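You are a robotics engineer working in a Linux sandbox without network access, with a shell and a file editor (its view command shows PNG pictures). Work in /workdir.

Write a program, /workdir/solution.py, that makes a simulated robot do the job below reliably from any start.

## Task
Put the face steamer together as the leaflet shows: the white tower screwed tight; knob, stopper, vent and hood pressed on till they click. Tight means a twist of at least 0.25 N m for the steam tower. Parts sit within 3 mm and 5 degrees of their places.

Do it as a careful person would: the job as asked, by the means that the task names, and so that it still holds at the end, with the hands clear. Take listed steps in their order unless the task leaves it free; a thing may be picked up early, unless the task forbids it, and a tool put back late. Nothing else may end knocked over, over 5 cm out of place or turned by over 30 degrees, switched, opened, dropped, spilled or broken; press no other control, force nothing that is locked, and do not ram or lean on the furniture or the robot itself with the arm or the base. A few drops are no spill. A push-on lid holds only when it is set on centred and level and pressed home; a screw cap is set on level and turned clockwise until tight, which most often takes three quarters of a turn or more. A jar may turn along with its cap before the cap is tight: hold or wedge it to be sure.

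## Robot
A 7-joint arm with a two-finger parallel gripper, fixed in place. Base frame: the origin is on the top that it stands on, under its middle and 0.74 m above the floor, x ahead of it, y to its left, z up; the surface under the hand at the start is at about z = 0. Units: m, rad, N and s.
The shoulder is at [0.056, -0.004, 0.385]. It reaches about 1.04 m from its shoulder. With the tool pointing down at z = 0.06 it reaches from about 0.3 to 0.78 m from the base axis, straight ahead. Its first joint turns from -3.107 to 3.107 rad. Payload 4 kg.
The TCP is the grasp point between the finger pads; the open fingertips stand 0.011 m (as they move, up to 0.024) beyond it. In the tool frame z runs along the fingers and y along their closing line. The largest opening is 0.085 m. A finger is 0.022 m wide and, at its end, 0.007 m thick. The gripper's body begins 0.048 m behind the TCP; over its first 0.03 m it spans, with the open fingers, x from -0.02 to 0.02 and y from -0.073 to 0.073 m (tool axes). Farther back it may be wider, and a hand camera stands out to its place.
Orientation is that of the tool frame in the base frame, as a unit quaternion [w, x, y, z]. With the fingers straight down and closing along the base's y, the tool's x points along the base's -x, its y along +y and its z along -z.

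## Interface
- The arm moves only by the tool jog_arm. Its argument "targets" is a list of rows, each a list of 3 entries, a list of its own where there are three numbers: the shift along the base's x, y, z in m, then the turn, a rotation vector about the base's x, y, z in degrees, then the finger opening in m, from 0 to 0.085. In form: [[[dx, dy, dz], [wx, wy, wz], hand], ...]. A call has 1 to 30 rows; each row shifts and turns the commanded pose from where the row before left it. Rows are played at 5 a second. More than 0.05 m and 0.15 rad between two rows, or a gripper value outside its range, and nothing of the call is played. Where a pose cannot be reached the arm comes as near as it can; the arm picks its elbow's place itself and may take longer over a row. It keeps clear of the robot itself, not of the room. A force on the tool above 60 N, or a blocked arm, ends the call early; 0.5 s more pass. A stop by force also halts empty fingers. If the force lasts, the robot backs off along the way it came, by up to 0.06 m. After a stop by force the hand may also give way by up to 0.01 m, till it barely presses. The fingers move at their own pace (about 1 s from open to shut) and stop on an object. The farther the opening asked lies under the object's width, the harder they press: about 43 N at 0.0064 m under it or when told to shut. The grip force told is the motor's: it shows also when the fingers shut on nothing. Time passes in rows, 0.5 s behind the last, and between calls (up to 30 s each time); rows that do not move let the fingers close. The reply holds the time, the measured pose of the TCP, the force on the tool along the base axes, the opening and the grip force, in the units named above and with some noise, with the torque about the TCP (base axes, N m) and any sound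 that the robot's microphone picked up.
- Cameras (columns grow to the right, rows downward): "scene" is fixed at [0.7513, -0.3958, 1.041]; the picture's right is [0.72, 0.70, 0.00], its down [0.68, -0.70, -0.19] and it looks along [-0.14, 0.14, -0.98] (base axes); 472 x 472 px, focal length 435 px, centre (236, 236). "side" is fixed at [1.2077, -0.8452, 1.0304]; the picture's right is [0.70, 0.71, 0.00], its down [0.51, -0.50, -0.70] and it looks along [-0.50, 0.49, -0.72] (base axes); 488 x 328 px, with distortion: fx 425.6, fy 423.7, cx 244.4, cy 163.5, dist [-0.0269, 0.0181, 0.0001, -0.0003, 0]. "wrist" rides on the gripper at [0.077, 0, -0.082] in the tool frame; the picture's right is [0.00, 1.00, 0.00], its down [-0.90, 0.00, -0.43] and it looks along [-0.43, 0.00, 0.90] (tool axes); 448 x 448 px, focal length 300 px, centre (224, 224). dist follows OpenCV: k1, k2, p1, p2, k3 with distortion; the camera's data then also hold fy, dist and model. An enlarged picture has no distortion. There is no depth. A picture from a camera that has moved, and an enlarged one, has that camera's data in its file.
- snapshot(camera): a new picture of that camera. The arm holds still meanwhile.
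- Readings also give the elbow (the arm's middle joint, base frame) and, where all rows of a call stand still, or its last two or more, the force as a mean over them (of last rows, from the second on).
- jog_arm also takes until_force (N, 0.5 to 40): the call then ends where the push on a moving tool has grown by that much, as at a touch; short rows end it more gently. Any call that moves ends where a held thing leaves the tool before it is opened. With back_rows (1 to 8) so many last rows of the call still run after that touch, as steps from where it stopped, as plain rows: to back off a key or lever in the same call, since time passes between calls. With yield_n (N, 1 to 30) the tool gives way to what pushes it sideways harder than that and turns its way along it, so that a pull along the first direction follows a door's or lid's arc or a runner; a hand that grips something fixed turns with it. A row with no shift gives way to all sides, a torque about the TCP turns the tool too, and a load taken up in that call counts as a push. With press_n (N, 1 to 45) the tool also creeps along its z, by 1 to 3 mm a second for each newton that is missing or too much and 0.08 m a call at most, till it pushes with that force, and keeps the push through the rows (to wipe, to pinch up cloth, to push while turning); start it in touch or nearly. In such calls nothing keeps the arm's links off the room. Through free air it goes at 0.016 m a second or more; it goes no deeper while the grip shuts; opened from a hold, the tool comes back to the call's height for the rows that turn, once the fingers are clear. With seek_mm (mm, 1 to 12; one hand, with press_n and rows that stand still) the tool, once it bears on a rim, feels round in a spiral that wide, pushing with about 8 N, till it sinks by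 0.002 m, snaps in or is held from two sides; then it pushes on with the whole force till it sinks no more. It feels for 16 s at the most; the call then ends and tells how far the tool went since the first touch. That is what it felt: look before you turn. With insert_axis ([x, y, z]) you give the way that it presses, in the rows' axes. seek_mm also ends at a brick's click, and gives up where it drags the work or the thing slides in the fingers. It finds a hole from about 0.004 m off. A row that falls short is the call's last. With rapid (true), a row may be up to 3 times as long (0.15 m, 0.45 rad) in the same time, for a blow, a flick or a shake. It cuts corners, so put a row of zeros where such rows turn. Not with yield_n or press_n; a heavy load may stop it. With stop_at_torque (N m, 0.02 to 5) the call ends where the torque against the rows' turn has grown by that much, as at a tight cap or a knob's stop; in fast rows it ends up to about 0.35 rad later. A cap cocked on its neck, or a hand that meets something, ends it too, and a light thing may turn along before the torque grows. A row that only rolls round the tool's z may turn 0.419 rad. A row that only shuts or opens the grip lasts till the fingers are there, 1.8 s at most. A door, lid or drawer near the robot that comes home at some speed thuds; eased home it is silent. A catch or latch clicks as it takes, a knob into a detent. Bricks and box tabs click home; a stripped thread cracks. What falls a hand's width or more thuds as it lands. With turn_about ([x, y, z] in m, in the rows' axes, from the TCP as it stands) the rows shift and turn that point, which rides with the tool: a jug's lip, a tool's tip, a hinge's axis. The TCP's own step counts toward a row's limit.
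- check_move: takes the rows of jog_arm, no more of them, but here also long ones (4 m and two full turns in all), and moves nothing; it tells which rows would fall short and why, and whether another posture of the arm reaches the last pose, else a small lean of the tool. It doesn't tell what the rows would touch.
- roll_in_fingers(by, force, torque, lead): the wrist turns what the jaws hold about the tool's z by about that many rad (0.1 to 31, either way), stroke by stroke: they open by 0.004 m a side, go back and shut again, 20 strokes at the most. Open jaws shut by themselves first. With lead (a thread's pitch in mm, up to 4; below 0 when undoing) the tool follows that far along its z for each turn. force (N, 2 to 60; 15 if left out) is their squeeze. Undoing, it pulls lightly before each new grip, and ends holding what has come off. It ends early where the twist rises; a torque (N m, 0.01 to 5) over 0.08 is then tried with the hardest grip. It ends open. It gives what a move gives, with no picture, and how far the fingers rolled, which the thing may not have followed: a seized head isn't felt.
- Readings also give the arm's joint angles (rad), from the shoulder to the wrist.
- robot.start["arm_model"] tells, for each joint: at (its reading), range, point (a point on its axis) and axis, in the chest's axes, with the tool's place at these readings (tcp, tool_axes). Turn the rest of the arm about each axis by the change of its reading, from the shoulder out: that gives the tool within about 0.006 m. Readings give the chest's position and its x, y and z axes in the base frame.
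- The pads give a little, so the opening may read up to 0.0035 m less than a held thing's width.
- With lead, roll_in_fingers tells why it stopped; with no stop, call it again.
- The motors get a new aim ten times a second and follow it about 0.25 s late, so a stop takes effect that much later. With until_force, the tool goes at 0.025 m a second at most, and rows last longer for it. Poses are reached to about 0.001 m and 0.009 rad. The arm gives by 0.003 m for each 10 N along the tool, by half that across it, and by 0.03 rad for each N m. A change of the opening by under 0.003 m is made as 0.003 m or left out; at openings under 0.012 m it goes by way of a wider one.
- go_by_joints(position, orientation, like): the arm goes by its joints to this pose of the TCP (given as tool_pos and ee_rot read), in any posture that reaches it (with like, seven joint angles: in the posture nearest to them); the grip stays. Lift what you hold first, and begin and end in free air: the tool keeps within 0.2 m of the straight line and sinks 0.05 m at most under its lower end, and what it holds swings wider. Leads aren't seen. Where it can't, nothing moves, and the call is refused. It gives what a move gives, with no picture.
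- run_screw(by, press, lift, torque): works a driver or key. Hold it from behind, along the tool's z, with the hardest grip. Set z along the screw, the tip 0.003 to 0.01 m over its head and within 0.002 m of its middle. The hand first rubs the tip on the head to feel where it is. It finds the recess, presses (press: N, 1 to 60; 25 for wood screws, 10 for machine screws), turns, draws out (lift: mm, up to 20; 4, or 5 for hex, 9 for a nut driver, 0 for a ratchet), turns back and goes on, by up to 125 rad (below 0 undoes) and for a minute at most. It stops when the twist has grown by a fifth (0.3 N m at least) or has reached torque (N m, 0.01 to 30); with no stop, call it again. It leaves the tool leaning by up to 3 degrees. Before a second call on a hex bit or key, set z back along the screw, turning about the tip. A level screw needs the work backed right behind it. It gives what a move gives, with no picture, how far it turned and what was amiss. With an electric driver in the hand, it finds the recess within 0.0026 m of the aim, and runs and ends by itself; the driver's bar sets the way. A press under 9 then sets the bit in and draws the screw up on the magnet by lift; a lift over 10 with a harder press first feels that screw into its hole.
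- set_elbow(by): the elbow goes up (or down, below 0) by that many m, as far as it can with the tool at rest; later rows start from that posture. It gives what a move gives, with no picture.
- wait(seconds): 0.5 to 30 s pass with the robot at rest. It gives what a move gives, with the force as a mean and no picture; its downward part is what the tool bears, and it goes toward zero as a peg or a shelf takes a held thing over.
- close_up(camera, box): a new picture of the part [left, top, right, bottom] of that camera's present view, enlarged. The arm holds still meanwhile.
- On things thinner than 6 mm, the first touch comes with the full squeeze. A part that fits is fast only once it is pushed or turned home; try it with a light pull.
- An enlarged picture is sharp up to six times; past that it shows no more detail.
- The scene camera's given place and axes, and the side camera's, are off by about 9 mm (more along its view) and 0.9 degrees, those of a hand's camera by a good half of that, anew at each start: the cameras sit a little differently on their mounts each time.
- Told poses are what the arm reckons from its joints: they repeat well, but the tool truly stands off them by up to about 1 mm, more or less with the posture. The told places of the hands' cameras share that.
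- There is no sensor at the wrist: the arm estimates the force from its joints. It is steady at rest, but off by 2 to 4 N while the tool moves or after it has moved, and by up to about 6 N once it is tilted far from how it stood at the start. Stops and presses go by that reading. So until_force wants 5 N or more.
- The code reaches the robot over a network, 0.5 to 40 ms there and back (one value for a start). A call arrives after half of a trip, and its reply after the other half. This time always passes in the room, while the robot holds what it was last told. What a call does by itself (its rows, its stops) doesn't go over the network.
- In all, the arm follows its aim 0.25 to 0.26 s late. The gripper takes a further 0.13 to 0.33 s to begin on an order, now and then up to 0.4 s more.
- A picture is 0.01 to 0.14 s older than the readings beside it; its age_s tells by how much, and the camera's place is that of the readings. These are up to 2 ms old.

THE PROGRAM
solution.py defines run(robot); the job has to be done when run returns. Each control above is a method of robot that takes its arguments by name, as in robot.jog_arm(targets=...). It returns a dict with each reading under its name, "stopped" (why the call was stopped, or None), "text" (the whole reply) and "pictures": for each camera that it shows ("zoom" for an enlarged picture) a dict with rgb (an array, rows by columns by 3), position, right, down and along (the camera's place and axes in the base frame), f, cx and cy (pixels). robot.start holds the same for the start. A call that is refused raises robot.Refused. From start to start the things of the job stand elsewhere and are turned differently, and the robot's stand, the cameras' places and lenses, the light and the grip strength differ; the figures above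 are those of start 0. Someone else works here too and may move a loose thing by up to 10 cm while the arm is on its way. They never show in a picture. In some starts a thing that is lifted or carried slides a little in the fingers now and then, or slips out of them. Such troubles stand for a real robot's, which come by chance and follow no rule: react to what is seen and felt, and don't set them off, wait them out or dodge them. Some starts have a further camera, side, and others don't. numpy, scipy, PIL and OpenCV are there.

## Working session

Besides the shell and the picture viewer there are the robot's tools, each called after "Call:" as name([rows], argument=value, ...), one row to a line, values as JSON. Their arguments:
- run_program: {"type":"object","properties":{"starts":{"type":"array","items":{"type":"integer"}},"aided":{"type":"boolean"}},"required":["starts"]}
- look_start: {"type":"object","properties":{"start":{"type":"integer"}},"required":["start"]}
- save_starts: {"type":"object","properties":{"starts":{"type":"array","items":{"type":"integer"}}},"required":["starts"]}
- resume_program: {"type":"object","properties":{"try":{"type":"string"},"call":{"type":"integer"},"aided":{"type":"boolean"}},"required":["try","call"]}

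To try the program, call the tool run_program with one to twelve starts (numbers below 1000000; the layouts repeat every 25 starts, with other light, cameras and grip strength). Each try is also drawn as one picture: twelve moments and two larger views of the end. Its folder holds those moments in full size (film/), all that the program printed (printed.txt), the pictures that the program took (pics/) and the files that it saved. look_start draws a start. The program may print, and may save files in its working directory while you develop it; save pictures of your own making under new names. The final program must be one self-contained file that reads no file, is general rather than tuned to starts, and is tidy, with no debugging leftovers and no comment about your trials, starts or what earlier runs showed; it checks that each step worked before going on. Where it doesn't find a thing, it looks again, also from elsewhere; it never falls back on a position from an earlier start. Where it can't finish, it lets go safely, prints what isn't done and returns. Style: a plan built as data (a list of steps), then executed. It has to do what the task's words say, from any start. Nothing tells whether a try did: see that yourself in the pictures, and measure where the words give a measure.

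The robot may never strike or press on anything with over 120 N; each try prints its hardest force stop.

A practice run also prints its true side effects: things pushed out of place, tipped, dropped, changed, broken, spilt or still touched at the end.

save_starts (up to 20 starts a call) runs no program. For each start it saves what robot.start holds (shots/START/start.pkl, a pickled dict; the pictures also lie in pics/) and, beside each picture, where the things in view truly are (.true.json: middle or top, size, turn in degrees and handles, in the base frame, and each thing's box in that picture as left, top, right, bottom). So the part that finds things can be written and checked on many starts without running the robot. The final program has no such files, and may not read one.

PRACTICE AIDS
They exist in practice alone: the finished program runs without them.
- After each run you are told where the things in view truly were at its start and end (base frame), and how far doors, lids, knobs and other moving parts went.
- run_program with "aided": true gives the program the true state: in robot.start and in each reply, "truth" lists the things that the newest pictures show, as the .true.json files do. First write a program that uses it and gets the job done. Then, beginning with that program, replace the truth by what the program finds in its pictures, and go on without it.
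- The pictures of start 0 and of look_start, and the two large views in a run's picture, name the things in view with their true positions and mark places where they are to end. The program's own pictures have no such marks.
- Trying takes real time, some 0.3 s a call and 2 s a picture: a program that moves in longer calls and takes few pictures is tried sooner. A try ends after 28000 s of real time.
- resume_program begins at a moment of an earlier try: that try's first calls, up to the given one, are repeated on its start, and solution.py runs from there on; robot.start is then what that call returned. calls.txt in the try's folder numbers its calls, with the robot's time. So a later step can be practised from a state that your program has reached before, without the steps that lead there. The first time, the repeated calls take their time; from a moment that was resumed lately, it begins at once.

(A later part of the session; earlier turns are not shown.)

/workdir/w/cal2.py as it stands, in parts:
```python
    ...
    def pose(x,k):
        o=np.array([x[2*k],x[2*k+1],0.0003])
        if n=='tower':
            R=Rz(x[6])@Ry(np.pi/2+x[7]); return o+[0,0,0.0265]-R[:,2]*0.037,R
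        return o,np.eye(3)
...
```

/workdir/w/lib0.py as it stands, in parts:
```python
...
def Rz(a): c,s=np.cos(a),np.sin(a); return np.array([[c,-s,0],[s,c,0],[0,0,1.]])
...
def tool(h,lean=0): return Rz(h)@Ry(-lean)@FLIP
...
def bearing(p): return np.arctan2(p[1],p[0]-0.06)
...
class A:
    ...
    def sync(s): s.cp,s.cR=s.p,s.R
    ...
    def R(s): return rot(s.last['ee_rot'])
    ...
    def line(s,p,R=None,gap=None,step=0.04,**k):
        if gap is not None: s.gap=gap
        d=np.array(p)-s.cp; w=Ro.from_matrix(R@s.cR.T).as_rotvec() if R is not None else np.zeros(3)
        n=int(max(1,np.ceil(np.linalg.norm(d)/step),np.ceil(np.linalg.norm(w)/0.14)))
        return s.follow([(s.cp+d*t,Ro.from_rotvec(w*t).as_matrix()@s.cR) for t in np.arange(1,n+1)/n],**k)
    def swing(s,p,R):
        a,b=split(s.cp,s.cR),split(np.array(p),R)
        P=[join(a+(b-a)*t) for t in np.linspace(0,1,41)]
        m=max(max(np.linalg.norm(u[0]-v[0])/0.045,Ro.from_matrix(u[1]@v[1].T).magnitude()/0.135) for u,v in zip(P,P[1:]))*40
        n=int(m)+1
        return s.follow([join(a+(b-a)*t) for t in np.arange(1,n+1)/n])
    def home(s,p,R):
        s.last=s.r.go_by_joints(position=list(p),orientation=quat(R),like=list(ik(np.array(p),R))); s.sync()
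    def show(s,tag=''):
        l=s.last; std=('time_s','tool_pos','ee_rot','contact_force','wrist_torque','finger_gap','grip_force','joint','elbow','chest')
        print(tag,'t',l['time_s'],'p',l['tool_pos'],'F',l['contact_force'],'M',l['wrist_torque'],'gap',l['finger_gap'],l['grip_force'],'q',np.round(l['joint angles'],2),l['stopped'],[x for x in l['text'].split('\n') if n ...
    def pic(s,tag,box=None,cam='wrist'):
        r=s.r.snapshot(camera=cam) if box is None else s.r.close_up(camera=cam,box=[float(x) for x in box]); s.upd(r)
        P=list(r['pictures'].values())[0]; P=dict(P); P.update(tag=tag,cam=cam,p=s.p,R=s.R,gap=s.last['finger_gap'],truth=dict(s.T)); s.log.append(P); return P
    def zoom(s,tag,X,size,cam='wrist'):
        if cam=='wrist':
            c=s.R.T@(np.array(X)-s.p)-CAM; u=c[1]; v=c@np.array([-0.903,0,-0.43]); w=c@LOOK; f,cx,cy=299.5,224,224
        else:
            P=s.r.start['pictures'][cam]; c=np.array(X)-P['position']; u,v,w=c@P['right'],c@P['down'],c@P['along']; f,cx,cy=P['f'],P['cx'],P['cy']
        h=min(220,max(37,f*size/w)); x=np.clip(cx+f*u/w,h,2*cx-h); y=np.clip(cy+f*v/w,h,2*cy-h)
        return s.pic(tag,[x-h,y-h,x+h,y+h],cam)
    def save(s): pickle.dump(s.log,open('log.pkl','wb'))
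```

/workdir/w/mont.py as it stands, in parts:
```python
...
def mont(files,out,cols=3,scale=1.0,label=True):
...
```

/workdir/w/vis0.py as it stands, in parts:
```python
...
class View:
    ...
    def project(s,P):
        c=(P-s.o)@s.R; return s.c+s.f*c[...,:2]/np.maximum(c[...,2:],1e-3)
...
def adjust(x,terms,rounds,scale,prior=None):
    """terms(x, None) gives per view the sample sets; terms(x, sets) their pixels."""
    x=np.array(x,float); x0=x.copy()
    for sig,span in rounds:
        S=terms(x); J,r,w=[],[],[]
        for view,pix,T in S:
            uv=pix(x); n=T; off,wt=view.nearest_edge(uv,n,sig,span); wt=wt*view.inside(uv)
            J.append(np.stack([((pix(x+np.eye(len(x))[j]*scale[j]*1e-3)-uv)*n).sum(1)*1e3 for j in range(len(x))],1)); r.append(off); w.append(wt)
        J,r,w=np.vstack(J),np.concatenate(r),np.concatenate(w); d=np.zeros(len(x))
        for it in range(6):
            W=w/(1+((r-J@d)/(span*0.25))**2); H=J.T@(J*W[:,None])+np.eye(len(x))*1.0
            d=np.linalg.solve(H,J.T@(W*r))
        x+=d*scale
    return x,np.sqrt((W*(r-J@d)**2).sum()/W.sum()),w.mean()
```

View /workdir/w/a.png

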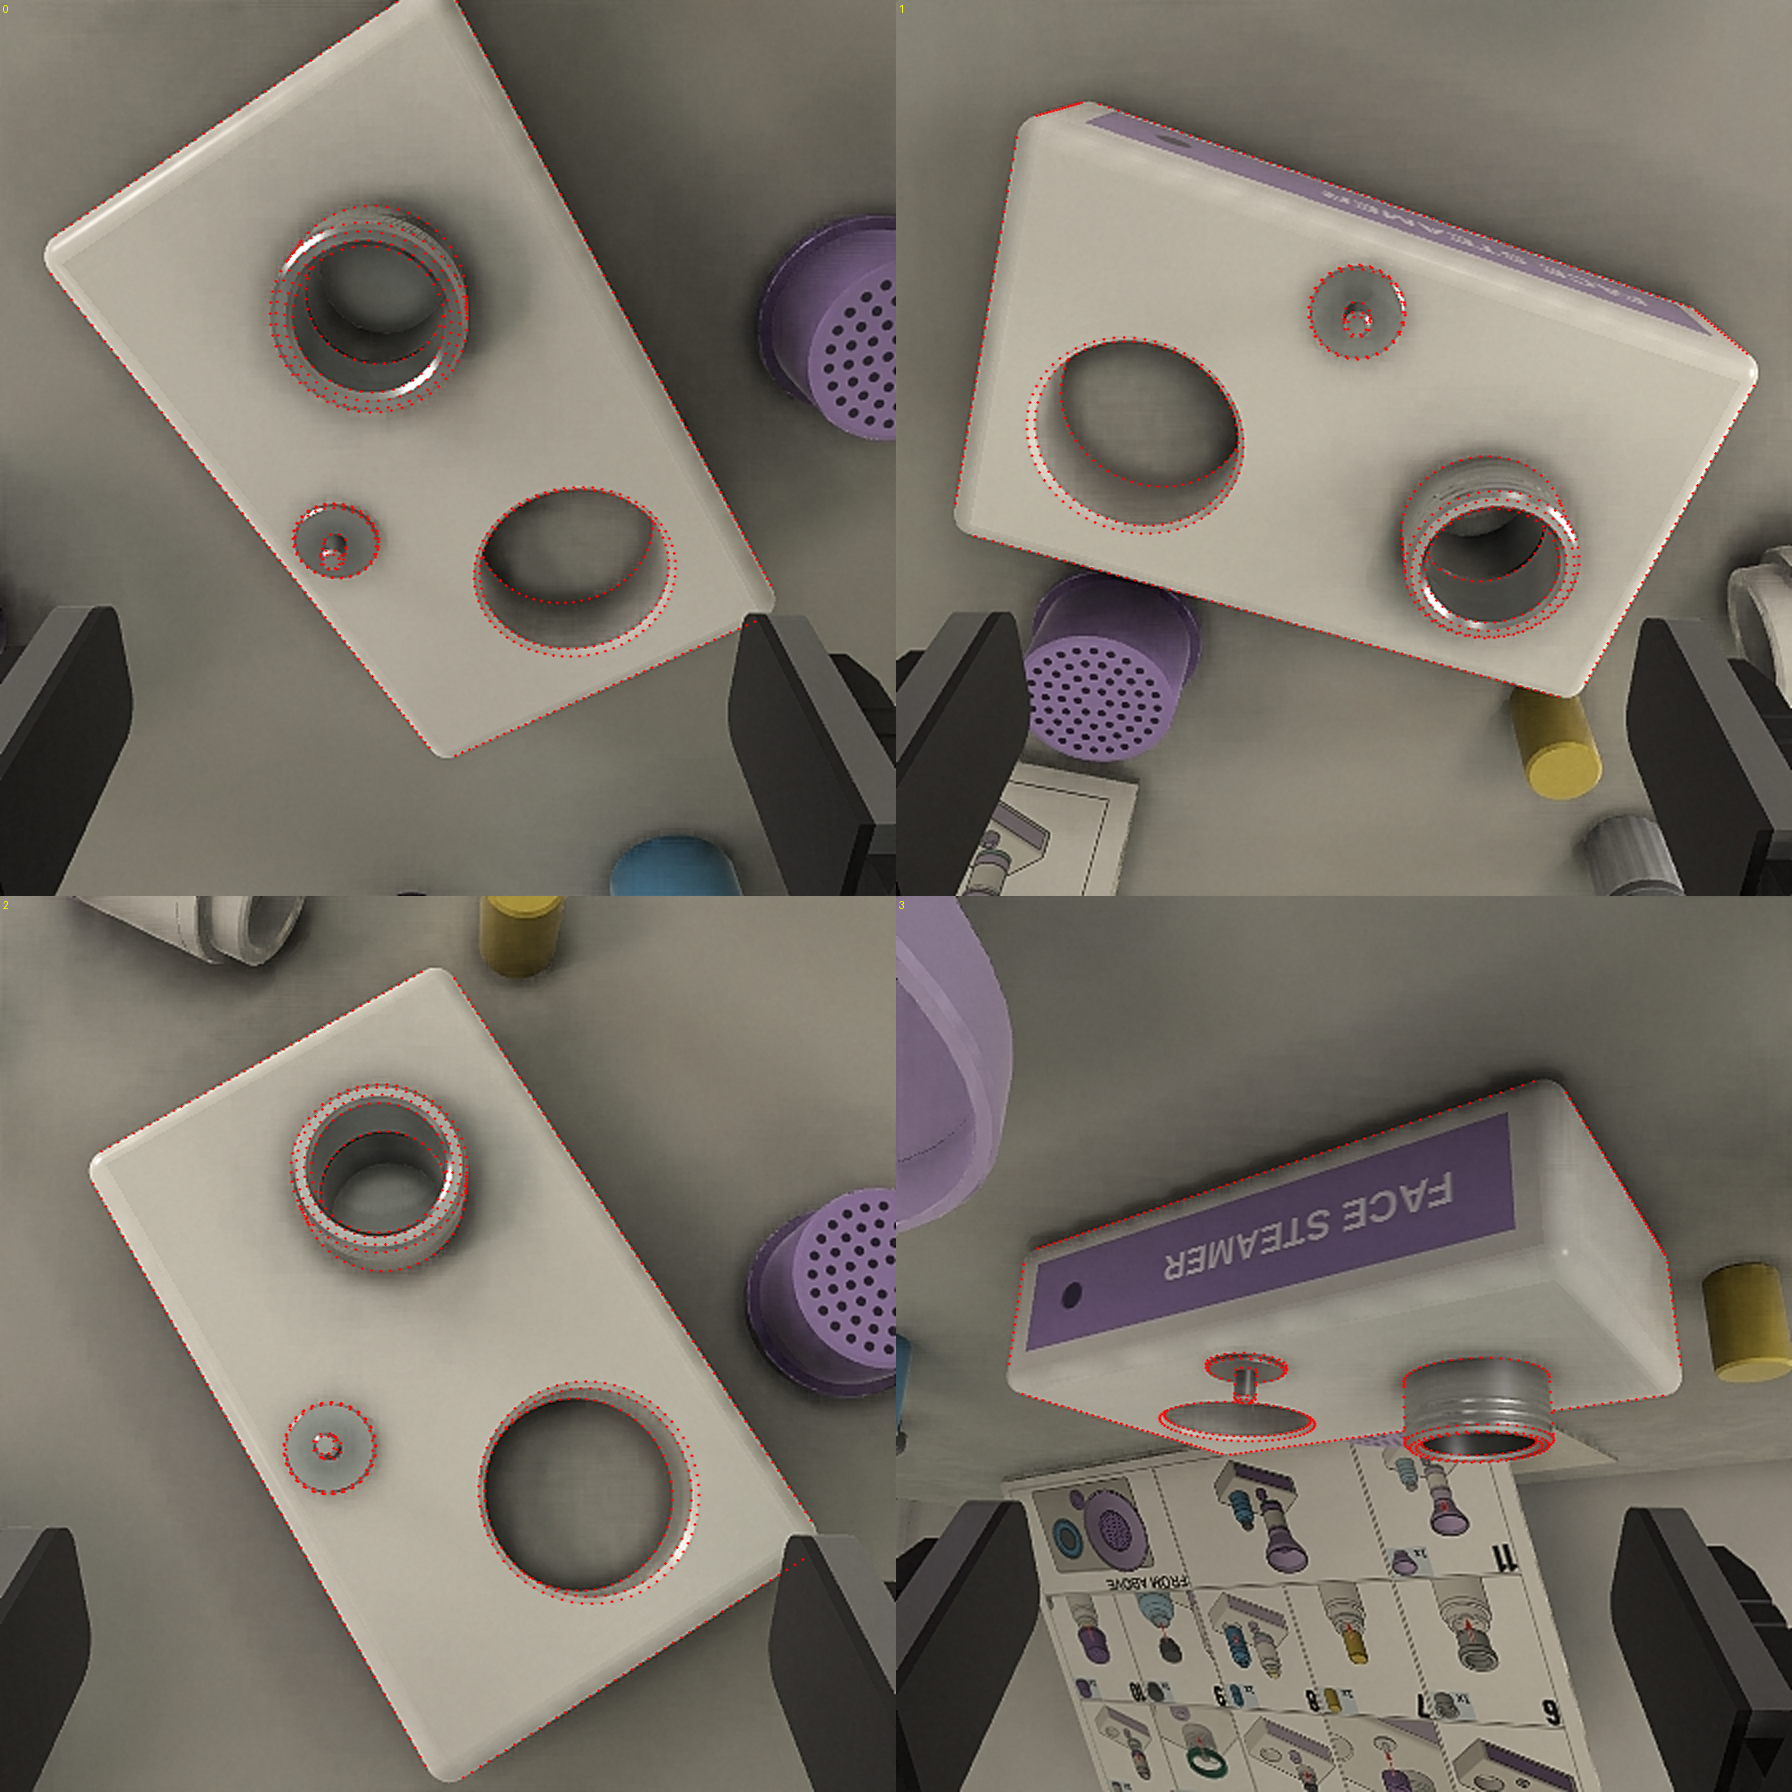

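```bash
cd /workdir; sed -i 's/scale\[j\]\*1e-3)-uv)\*n).sum(1)\*1e3/scale[j]*1e-5)-uv)*n).sum(1)*1e5/' w/vis0.py; sed -i 's/o=np.array(\[x\[2\*k\],x\[2\*k+1\],0.0003\])/o=np.array([x[2*k],x[2*k+1],0.0])/' w/cal2.py; for y in 77 167 -13 -103; do echo $y > w/yaw; python3 w/cal2.py tower 2>&1 | tail -1; done;  python3 w/cal2.py knob filter seal cup wick tank stopper vent hood tower 2>&1 | grep -v -i warn
```

```text
tower [ 0.21  0.51 -0.32  1.13  0.    0.  ] [76.66 -0.51] -103.0 {'R': 26.6, 'b': 16.1, 'r': 26.7, 'h': 56.4, 's': 21.6, 'H': 72.5, 'i': 22.0, 'c': -0.0, 'm': 56.0} 0.58
tower [-2.68 -2.71  2.99 -0.16  0.    0.  ] [165.07  -0.31] -103.0 {'R': 26.5, 'b': 17.0, 'r': 26.5, 'h': 60.6, 's': 22.2, 'H': 72.4, 'i': 22.2, 'c': 0.9, 'm': 56.8} 0.76
tower [-2.11 -1.8   1.12 -5.95  0.    0.  ] [-13.22   7.76] -103.0 {'R': 27.9, 'b': 12.0, 'r': 25.0, 'h': 60.6, 's': 21.0, 'H': 73.2, 'i': 22.0, 'c': 0.0, 'm': 55.7} 0.59
tower [-0.09 -0.42 -0.67 -0.34  0.    0.  ] [-103.2     0.56] -103.0 {'R': 26.8, 'b': 16.5, 'r': 26.7, 'h': 61.9, 's': 22.0, 'H': 73.8, 'i': 22.7, 'c': 0.0, 'm': 55.8} 0.46
knob [-0.03 -0.56 -0.17 -0.32  0.12 -0.54] [9.   0.97] 9.0 {'r': 12.5, 'h': 15.6, 'c': 0.0, 'm1': 6.7, 'm2': 7.9} 0.5
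filter [ 0.71 -0.53  0.02 -0.01  0.    0.  ] [51.    0.97] 51.0 {'r': 16.0, 'h': 33.0, 'c': -0.0, 's': 6.0, 'H': 57.6, 'm': 29.5, 'c2': 1.2} 0.41
seal [ 0.34 -0.1  -0.42  0.47 -0.49 -0.23] [135.     0.97] 135.0 {'r': 27.1, 'h': 7.6, 'c': 0.8, 'i': 21.5, 'c2': 0.9} 0.31
cup [ 0.15 -1.56 -1.16 -0.07 -0.77 -0.15] [42.    0.97] 42.0 {'r': 16.4, 'f': 21.7, 'R': 20.1, 'H': 29.4, 'c': 0.4, 'i': 13.2, 'c2': 1.3, 'fl': 3.5} 0.38
wick [-0.49 -0.08  0.    0.    0.    0.  ] [-15.     0.97] -15.0 {'r': 12.6, 'h': 34.8, 'c': 1.2} 0.22
tank [-1.55 -1.84  0.72  0.33 -0.96 -0.3 ] [-35.     0.97] -35.0 {'r': 25.3, 'h': 73.2, 'r2': 21.6, 'h2': 80.4, 'n': 13.3, 'h3': 83.2, 'H': 91.8, 'i': 10.8, 'm1': 39.4, 'm2': 54.5, 'm3': 69.6, 'b': 13.0, 'hb': 89.5} 0.5
stopper [-0.03 -0.15 -0.36 -0.35  0.    0.  ] [154.     0.97] 154.0 {'r': 10.6, 'f': 8.6, 'R': 15.0, 'H': 19.4, 'c': 1.4} 0.5
vent [-2.45 -0.1   0.    0.    0.    0.  ] [-63.     0.97] -63.0 {'R': 29.8, 'f': 0.0, 'r': 26.0, 'H': 30.4, 'c': 0.3} 0.47
hood [ 0.1  -1.65 -0.22 -0.32 -0.32 -0.59] [41.    0.97] 41.0 {'r': 29.2, 'h': 13.7, 'R': 53.2, 'b': 53.9, 'H': 65.9, 'I': 50.2, 'i': 26.0, 'c': 0.9, 'bi': 53.7} 0.46
tower [-0.09 -0.42 -0.67 -0.34  0.    0.  ] [-103.2     0.56] -103.0 {'R': 26.8, 'b': 16.5, 'r': 26.7, 'h': 61.9, 's': 22.0, 'H': 73.8, 'i': 22.7, 'c': 0.0, 'm': 55.8} 0.46
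```

View /workdir/w/a.png

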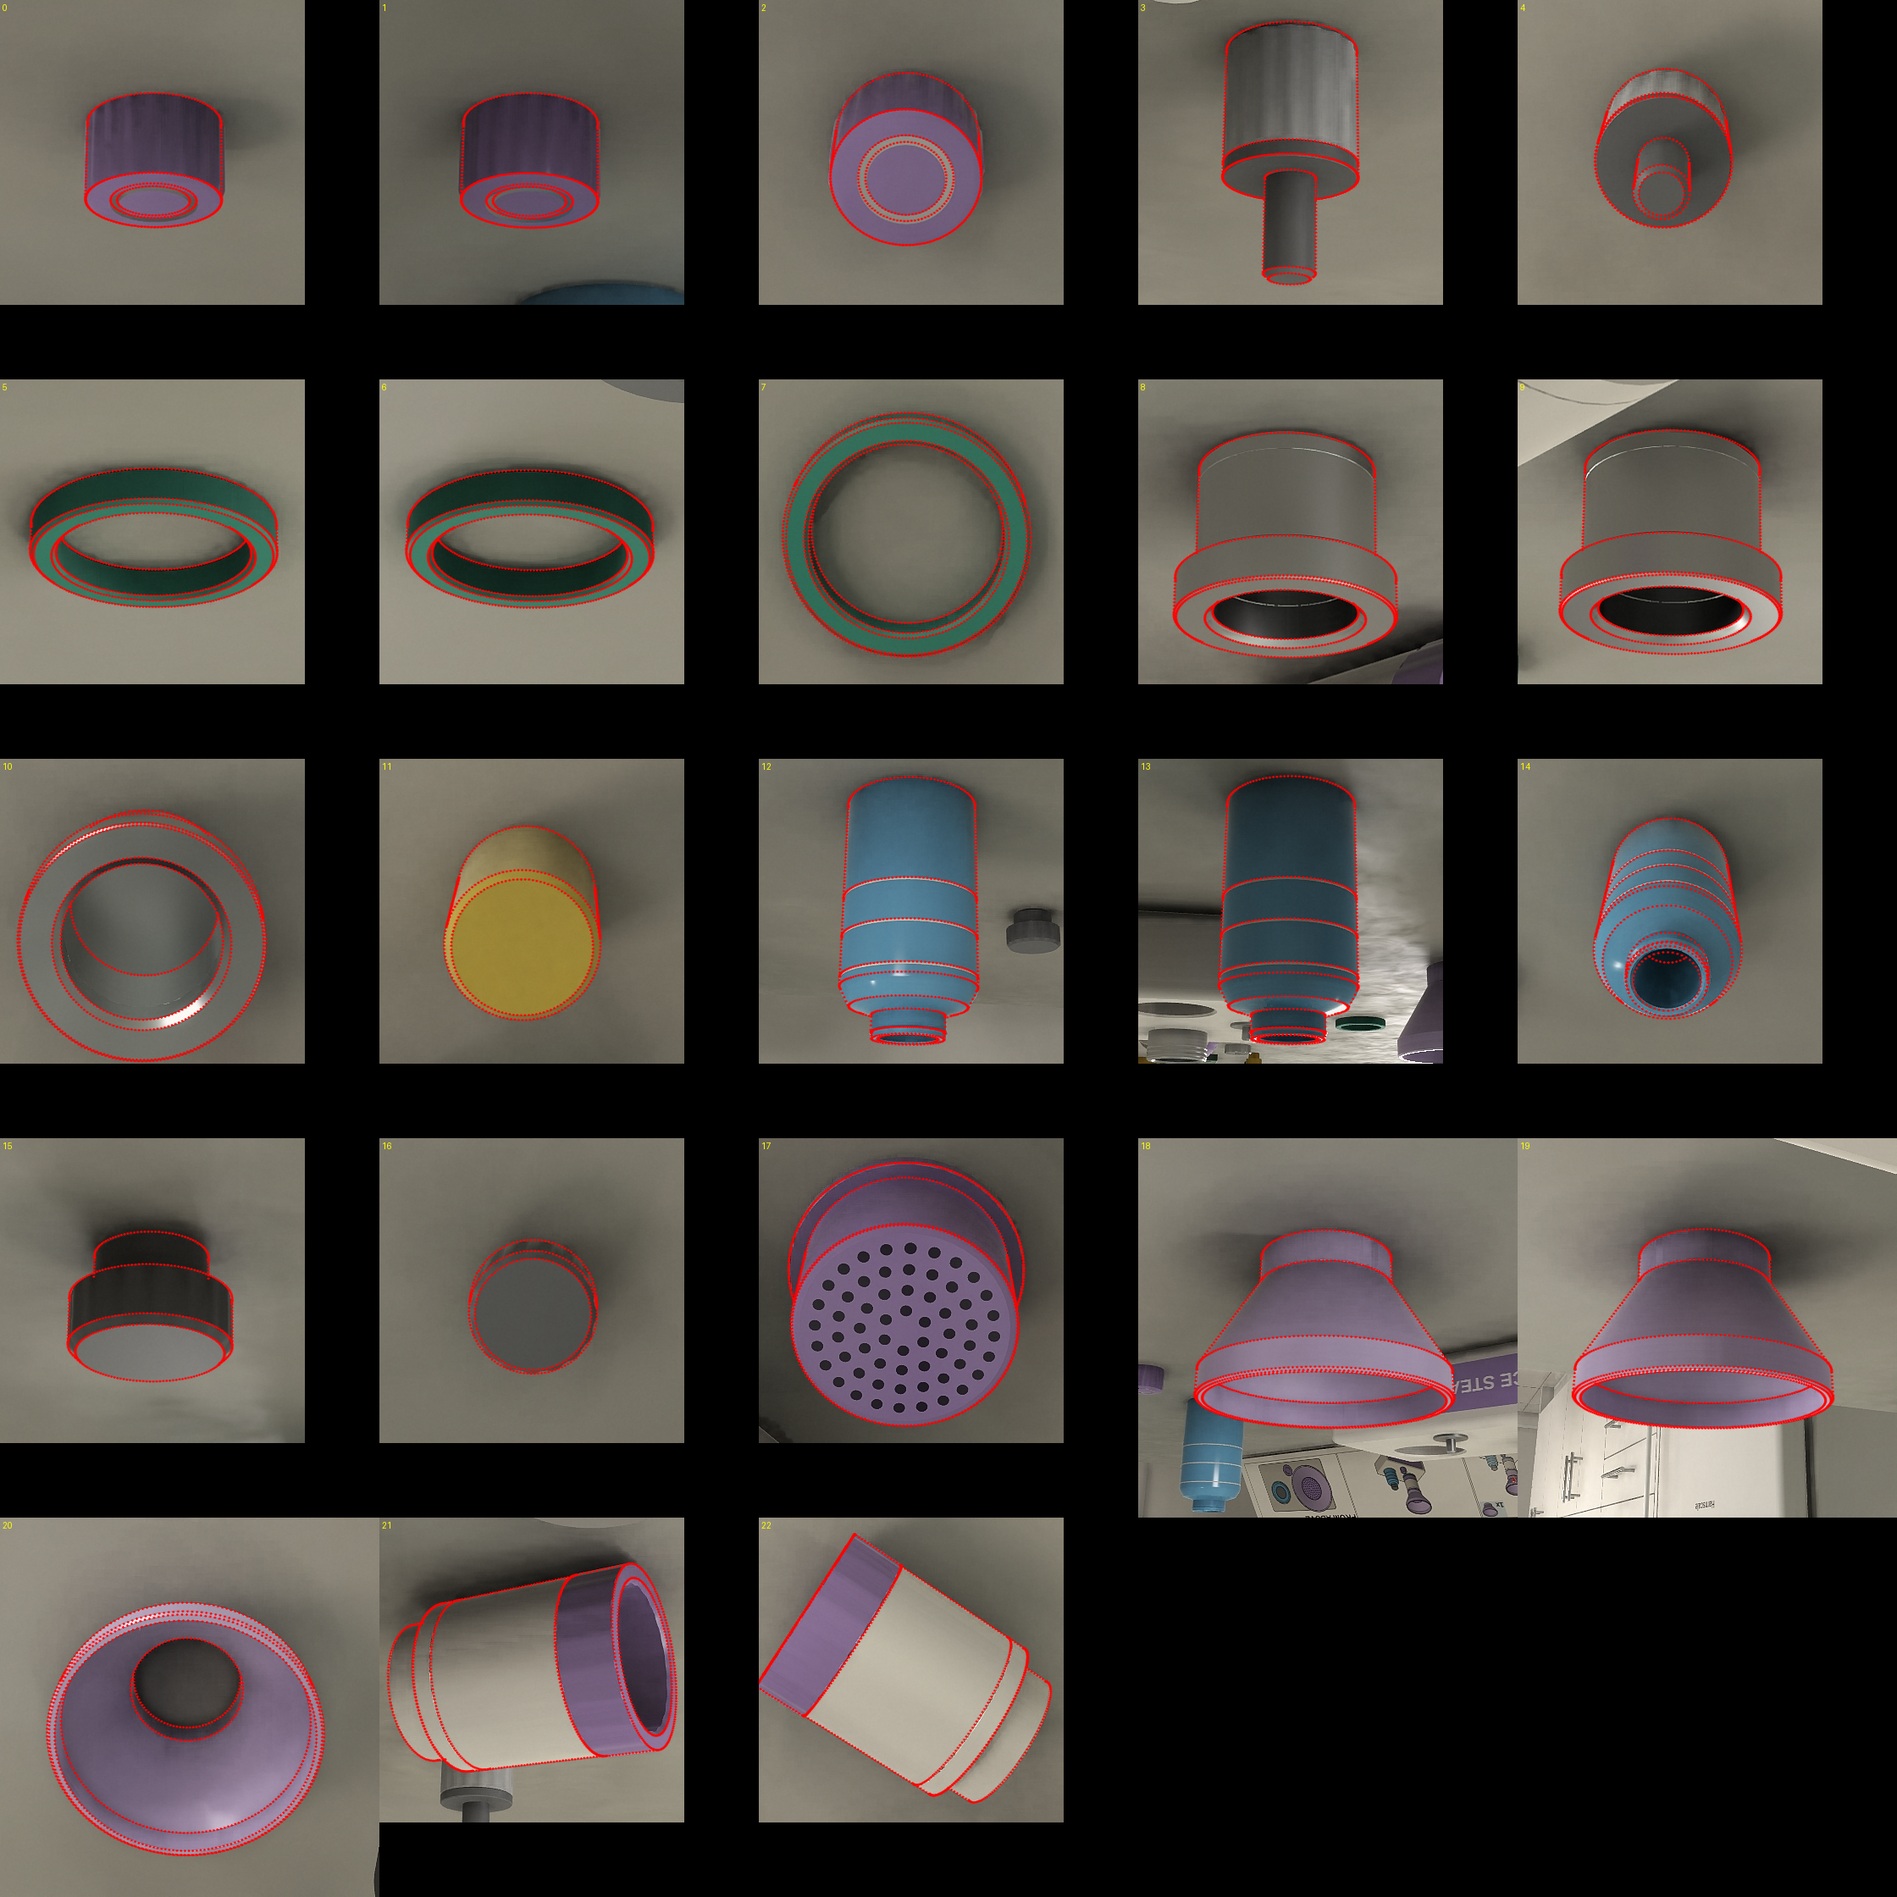

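```bash
cd /workdir; cat w/lib0.py > solution.py; cat >> solution.py <<'E'
def run(robot):
    a=A(robot); T=a.T
    a.pic('plate',[60,0,200,100],'scene'); a.pic('plate',[130,0,270,110],'side')
    a.line(a.cp+[0,0,0.4-a.cp[2]]); p=np.array([0.55,-0.3,0.4]); a.home(p,tool(bearing(p)))
    p=np.array([0.78,-0.42,0.45]); R=tool(bearing(p),D(90)); a.swing(p,R); a.show()
    for g in (0.085,0.05,0.02):
        a.line(p,gap=g); a.line(p); a.zoom('y',p-R[:,2]*0.06,0.11,'scene')
    a.line(p,gap=0.05); R2=R@Rz(np.pi/2); a.line(p,R2); a.show(); a.zoom('x',p-R[:,2]*0.12,0.17,'scene'); a.line(p,R); a.zoom('y',p-R[:,2]*0.12,0.17,'scene')
    p=np.array([0.55,-0.42,0.1]); R=tool(bearing(p)); a.swing(p,R)
    for g in (0.085,0.07,0.055,0.04,0.025,0.012,0.0):
        a.line([p[0],p[1],0.032],gap=g); a.line(a.cp); a.line([p[0],p[1],0.005],step=0.001,until_force=6); a.show(g); a.sync()
    a.line(p)
    a.save()
E
```

```text
(no output)
```

Call:
run_program(starts=[0], aided=true)

```text
start 0: the program ran to its end; ended at 67 s after 42 calls; force stops 0; side effects: none; picture: runs/005_start0/film.png
truly, at the start (base frame, m): steamer base middle [0.459, -0.248, 0.036], turned -93.0 degrees; scale filter middle [0.521, -0.061, 0.029], turned -86.0 degrees; teal boiler seal middle [0.357, -0.085, 0.004], turned 75.0 degrees; aroma cup middle [0.128, -0.27, 0.015], turned -83.0 degrees; lemon scent wick middle [0.354, 0.02, 0.018], turned -33.0 degrees; blue water tank middle [0.337, -0.189, 0.046], turned 38.0 degrees; timer knob middle [0.737, -0.232, 0.008], turned 176.0 degrees; steam tower middle [0.412, -0.426, 0.027], turned -6.0 degrees; purple steam vent middle [0.844, -0.302, 0.018], turned -68.0 degrees; steam hood middle [0.641, -0.093, 0.033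], turned -24.0 degrees; tank stopper middle [0.647, -0.296, 0.01], turned -42.0 degrees
truly, at the end (base frame, m): steamer base middle [0.459, -0.248, 0.036], turned -93.0 degrees; scale filter middle [0.521, -0.061, 0.029], turned -86.0 degrees; teal boiler seal middle [0.357, -0.085, 0.004], turned 75.0 degrees; aroma cup middle [0.128, -0.27, 0.015], turned -83.0 degrees; lemon scent wick middle [0.354, 0.02, 0.018], turned -33.0 degrees; blue water tank middle [0.337, -0.189, 0.046], turned 38.0 degrees; timer knob middle [0.737, -0.232, 0.008], turned 176.0 degrees; steam tower middle [0.412, -0.426, 0.027], turned -6.0 degrees; purple steam vent middle [0.844, -0.302, 0.018], turned -68.0 degrees; steam hood middle [0.641, -0.093, 0.033], turned -24.0 degrees; tank stopper middle [0.647, -0.296, 0.01], turned -42.0 degrees
ce on the tool changed by as much as was asked; the commanded pose now lies on the row's line, as far along as the tool got ["stopped in row 12: the force on the tool changed by as much as was asked; the commanded pose now lies on the row's line, as far along as the tool got"]
0.025 t 56.7 p [0.5498, -0.4194, 0.0237] F [0.7, -0.3, 1.1] M [0.28, 0.08, 0.21] gap 0.0252 0.1 q [-0.71  1.23  0.    1.   -0.    0.91  0.  ] stopped in row 12: the force on the tool changed by as much as was asked; the commanded pose now lies on the row's line, as far along as the tool got ["stopped in row 12: the force on the tool changed by as much as was asked; the commanded pose now lies on the row's line, as far along as the tool got"]
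SHORT t 61.7 p [0.5504, -0.4204, 0.0241] F [1.8, 0.9, 1.0] M [-0.18, 0.02, 0.2] gap 0.0124 0.1 q [-0.71  1.23  0.    1.   -0.    0.92  0.  ] stopped in row 13: the force on the tool changed by as much as was asked; the commanded pose now lies on the row's line, as far along as the tool got ["stopped in row 13: the force on the tool changed by as much as was asked; the commanded pose now lies on the row's line, as far along as the tool got"]
0.012 t 61.7 p [0.5504, -0.4204, 0.0241] F [1.8, 0.9, 1.0] M [-0.18, 0.02, 0.2] gap 0.0124 0.1 q [-0.71  1.23  0.    1.   -0.    0.92  0.  ] stopped in row 13: the force on the tool changed by as much as was asked; the commanded pose now lies on the row's line, as far along as the tool got ["stopped in row 13: the force on the tool changed by as much as was asked; the commanded pose now lies on the row's line, as far along as the tool got"]
SHORT t 66.5 p [0.5499, -0.4199, 0.0238] F [1.7, 0.5, 2.1] M [-0.04, 0.14, 0.12] gap 0.0 30.5 q [-0.71  1.23  0.    1.   -0.    0.91  0.  ] stopped in row 12: the force on the tool changed by as much as was asked; the commanded pose now lies on the row's line, as far along as the tool got ["stopped in row 12: the force on the tool changed by as much as was asked; the commanded pose now lies on the row's line, as far along as the tool got"]
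0.0 t 66.5 p [0.5499, -0.4199, 0.0238] F [1.7, 0.5, 2.1] M [-0.04, 0.14, 0.12] gap 0.0 30.5 q [-0.71  1.23  0.    1.   -0.    0.91  0.  ] stopped in row 12: the force on the tool changed by as much as was asked; the commanded pose now lies on the row's line, as far along as the tool got ["stopped in row 12: the force on the tool changed by as much as was asked; the commanded pose now lies on the row's line, as far along as the tool got"]
```

```bash
cd /workdir; grep -v SHORT runs/005_start0/printed.txt | cut -c1-100; cat > w/t.py <<'E'
import pickle,sys,cv2; sys.path.insert(0,'w'); from mont import mont
from vis0 import *
L=pickle.load(open('runs/005_start0/log.pkl','rb'))
out=[]
def grid(P,o,e1,e2,r1,r2,s=2500):
    v=View(P); a,b=np.meshgrid(np.arange(*r1,1/s),np.arange(*r2,1/s)); uv=v.project(o+a[...,None]*e1+b[...,None]*e2)
    im=cv2.remap(v.rgb,*uv.astype('f4').transpose(2,0,1),cv2.INTER_CUBIC); im=(255*(im/255.)**0.55).astype('u1')
    st=0.02 if s>2000 else 0.05
    for x in np.arange(np.ceil(r1[0]/st)*st,r1[1],st): i=int((x-r1[0])*s); im[::3,i]=(255,0,0); cv2.putText(im,'%d'%round(x*1000),(i,22),0,0.35,(255,255,0))
    for y in np.arange(np.ceil(r2[0]/st)*st,r2[1],st): i=int((y-r2[0])*s); im[min(i,len(im)-1),::3]=(255,0,0); cv2.putText(im,'%d'%round(y*1000),(0,i),0,0.35,(255,255,0))
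    return im
for P in L[2:]:
    R=P['R']; out.append(grid(P,P['p'],R[:,1] if P['tag']=='y' else R[:,0],R[:,2],(-0.09,0.13),(-0.22,0.04)))
out.append(grid(L[0],np.array([0,0,0.1]),np.array([1,0,0]),np.array([0,1,0]),(-0.2,0.25),(-0.25,0.25),1200))
mont(out,'w/a.png',3)
E
python3 w/t.py
```

```text
 t 11.1 p [0.7793, -0.4195, 0.4516] F [1.2, -2.7, 1.1] M [0.27, -0.31, 0.2] gap 0.0852 0.1 q [-0.54 
 t 21.2 p [0.7797, -0.4205, 0.4506] F [2.2, -3.1, 1.2] M [0.46, -0.31, 0.27] gap 0.0504 0.0 q [-0.89
0.085 t 34.4 p [0.55, -0.4198, 0.0107] F [0.6, 0.3, 1.3] M [0.06, 0.07, 0.1] gap 0.0852 0.4 q [-0.71
0.07 t 40.9 p [0.55, -0.4198, 0.0162] F [-0.1, -0.7, 0.7] M [0.29, -0.08, 0.19] gap 0.0704 0.0 q [-0
0.055 t 46.5 p [0.55, -0.42, 0.0197] F [0.2, 0.6, 1.5] M [0.03, -0.07, 0.08] gap 0.0556 0.3 q [-0.71
0.04 t 51.9 p [0.5501, -0.4202, 0.0223] F [0.3, 0.0, 1.8] M [0.23, -0.01, -0.04] gap 0.0404 0.1 q [-
0.025 t 56.7 p [0.5498, -0.4194, 0.0237] F [0.7, -0.3, 1.1] M [0.28, 0.08, 0.21] gap 0.0252 0.1 q [-
0.012 t 61.7 p [0.5504, -0.4204, 0.0241] F [1.8, 0.9, 1.0] M [-0.18, 0.02, 0.2] gap 0.0124 0.1 q [-0
0.0 t 66.5 p [0.5499, -0.4199, 0.0238] F [1.7, 0.5, 2.1] M [-0.04, 0.14, 0.12] gap 0.0 30.5 q [-0.71
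```

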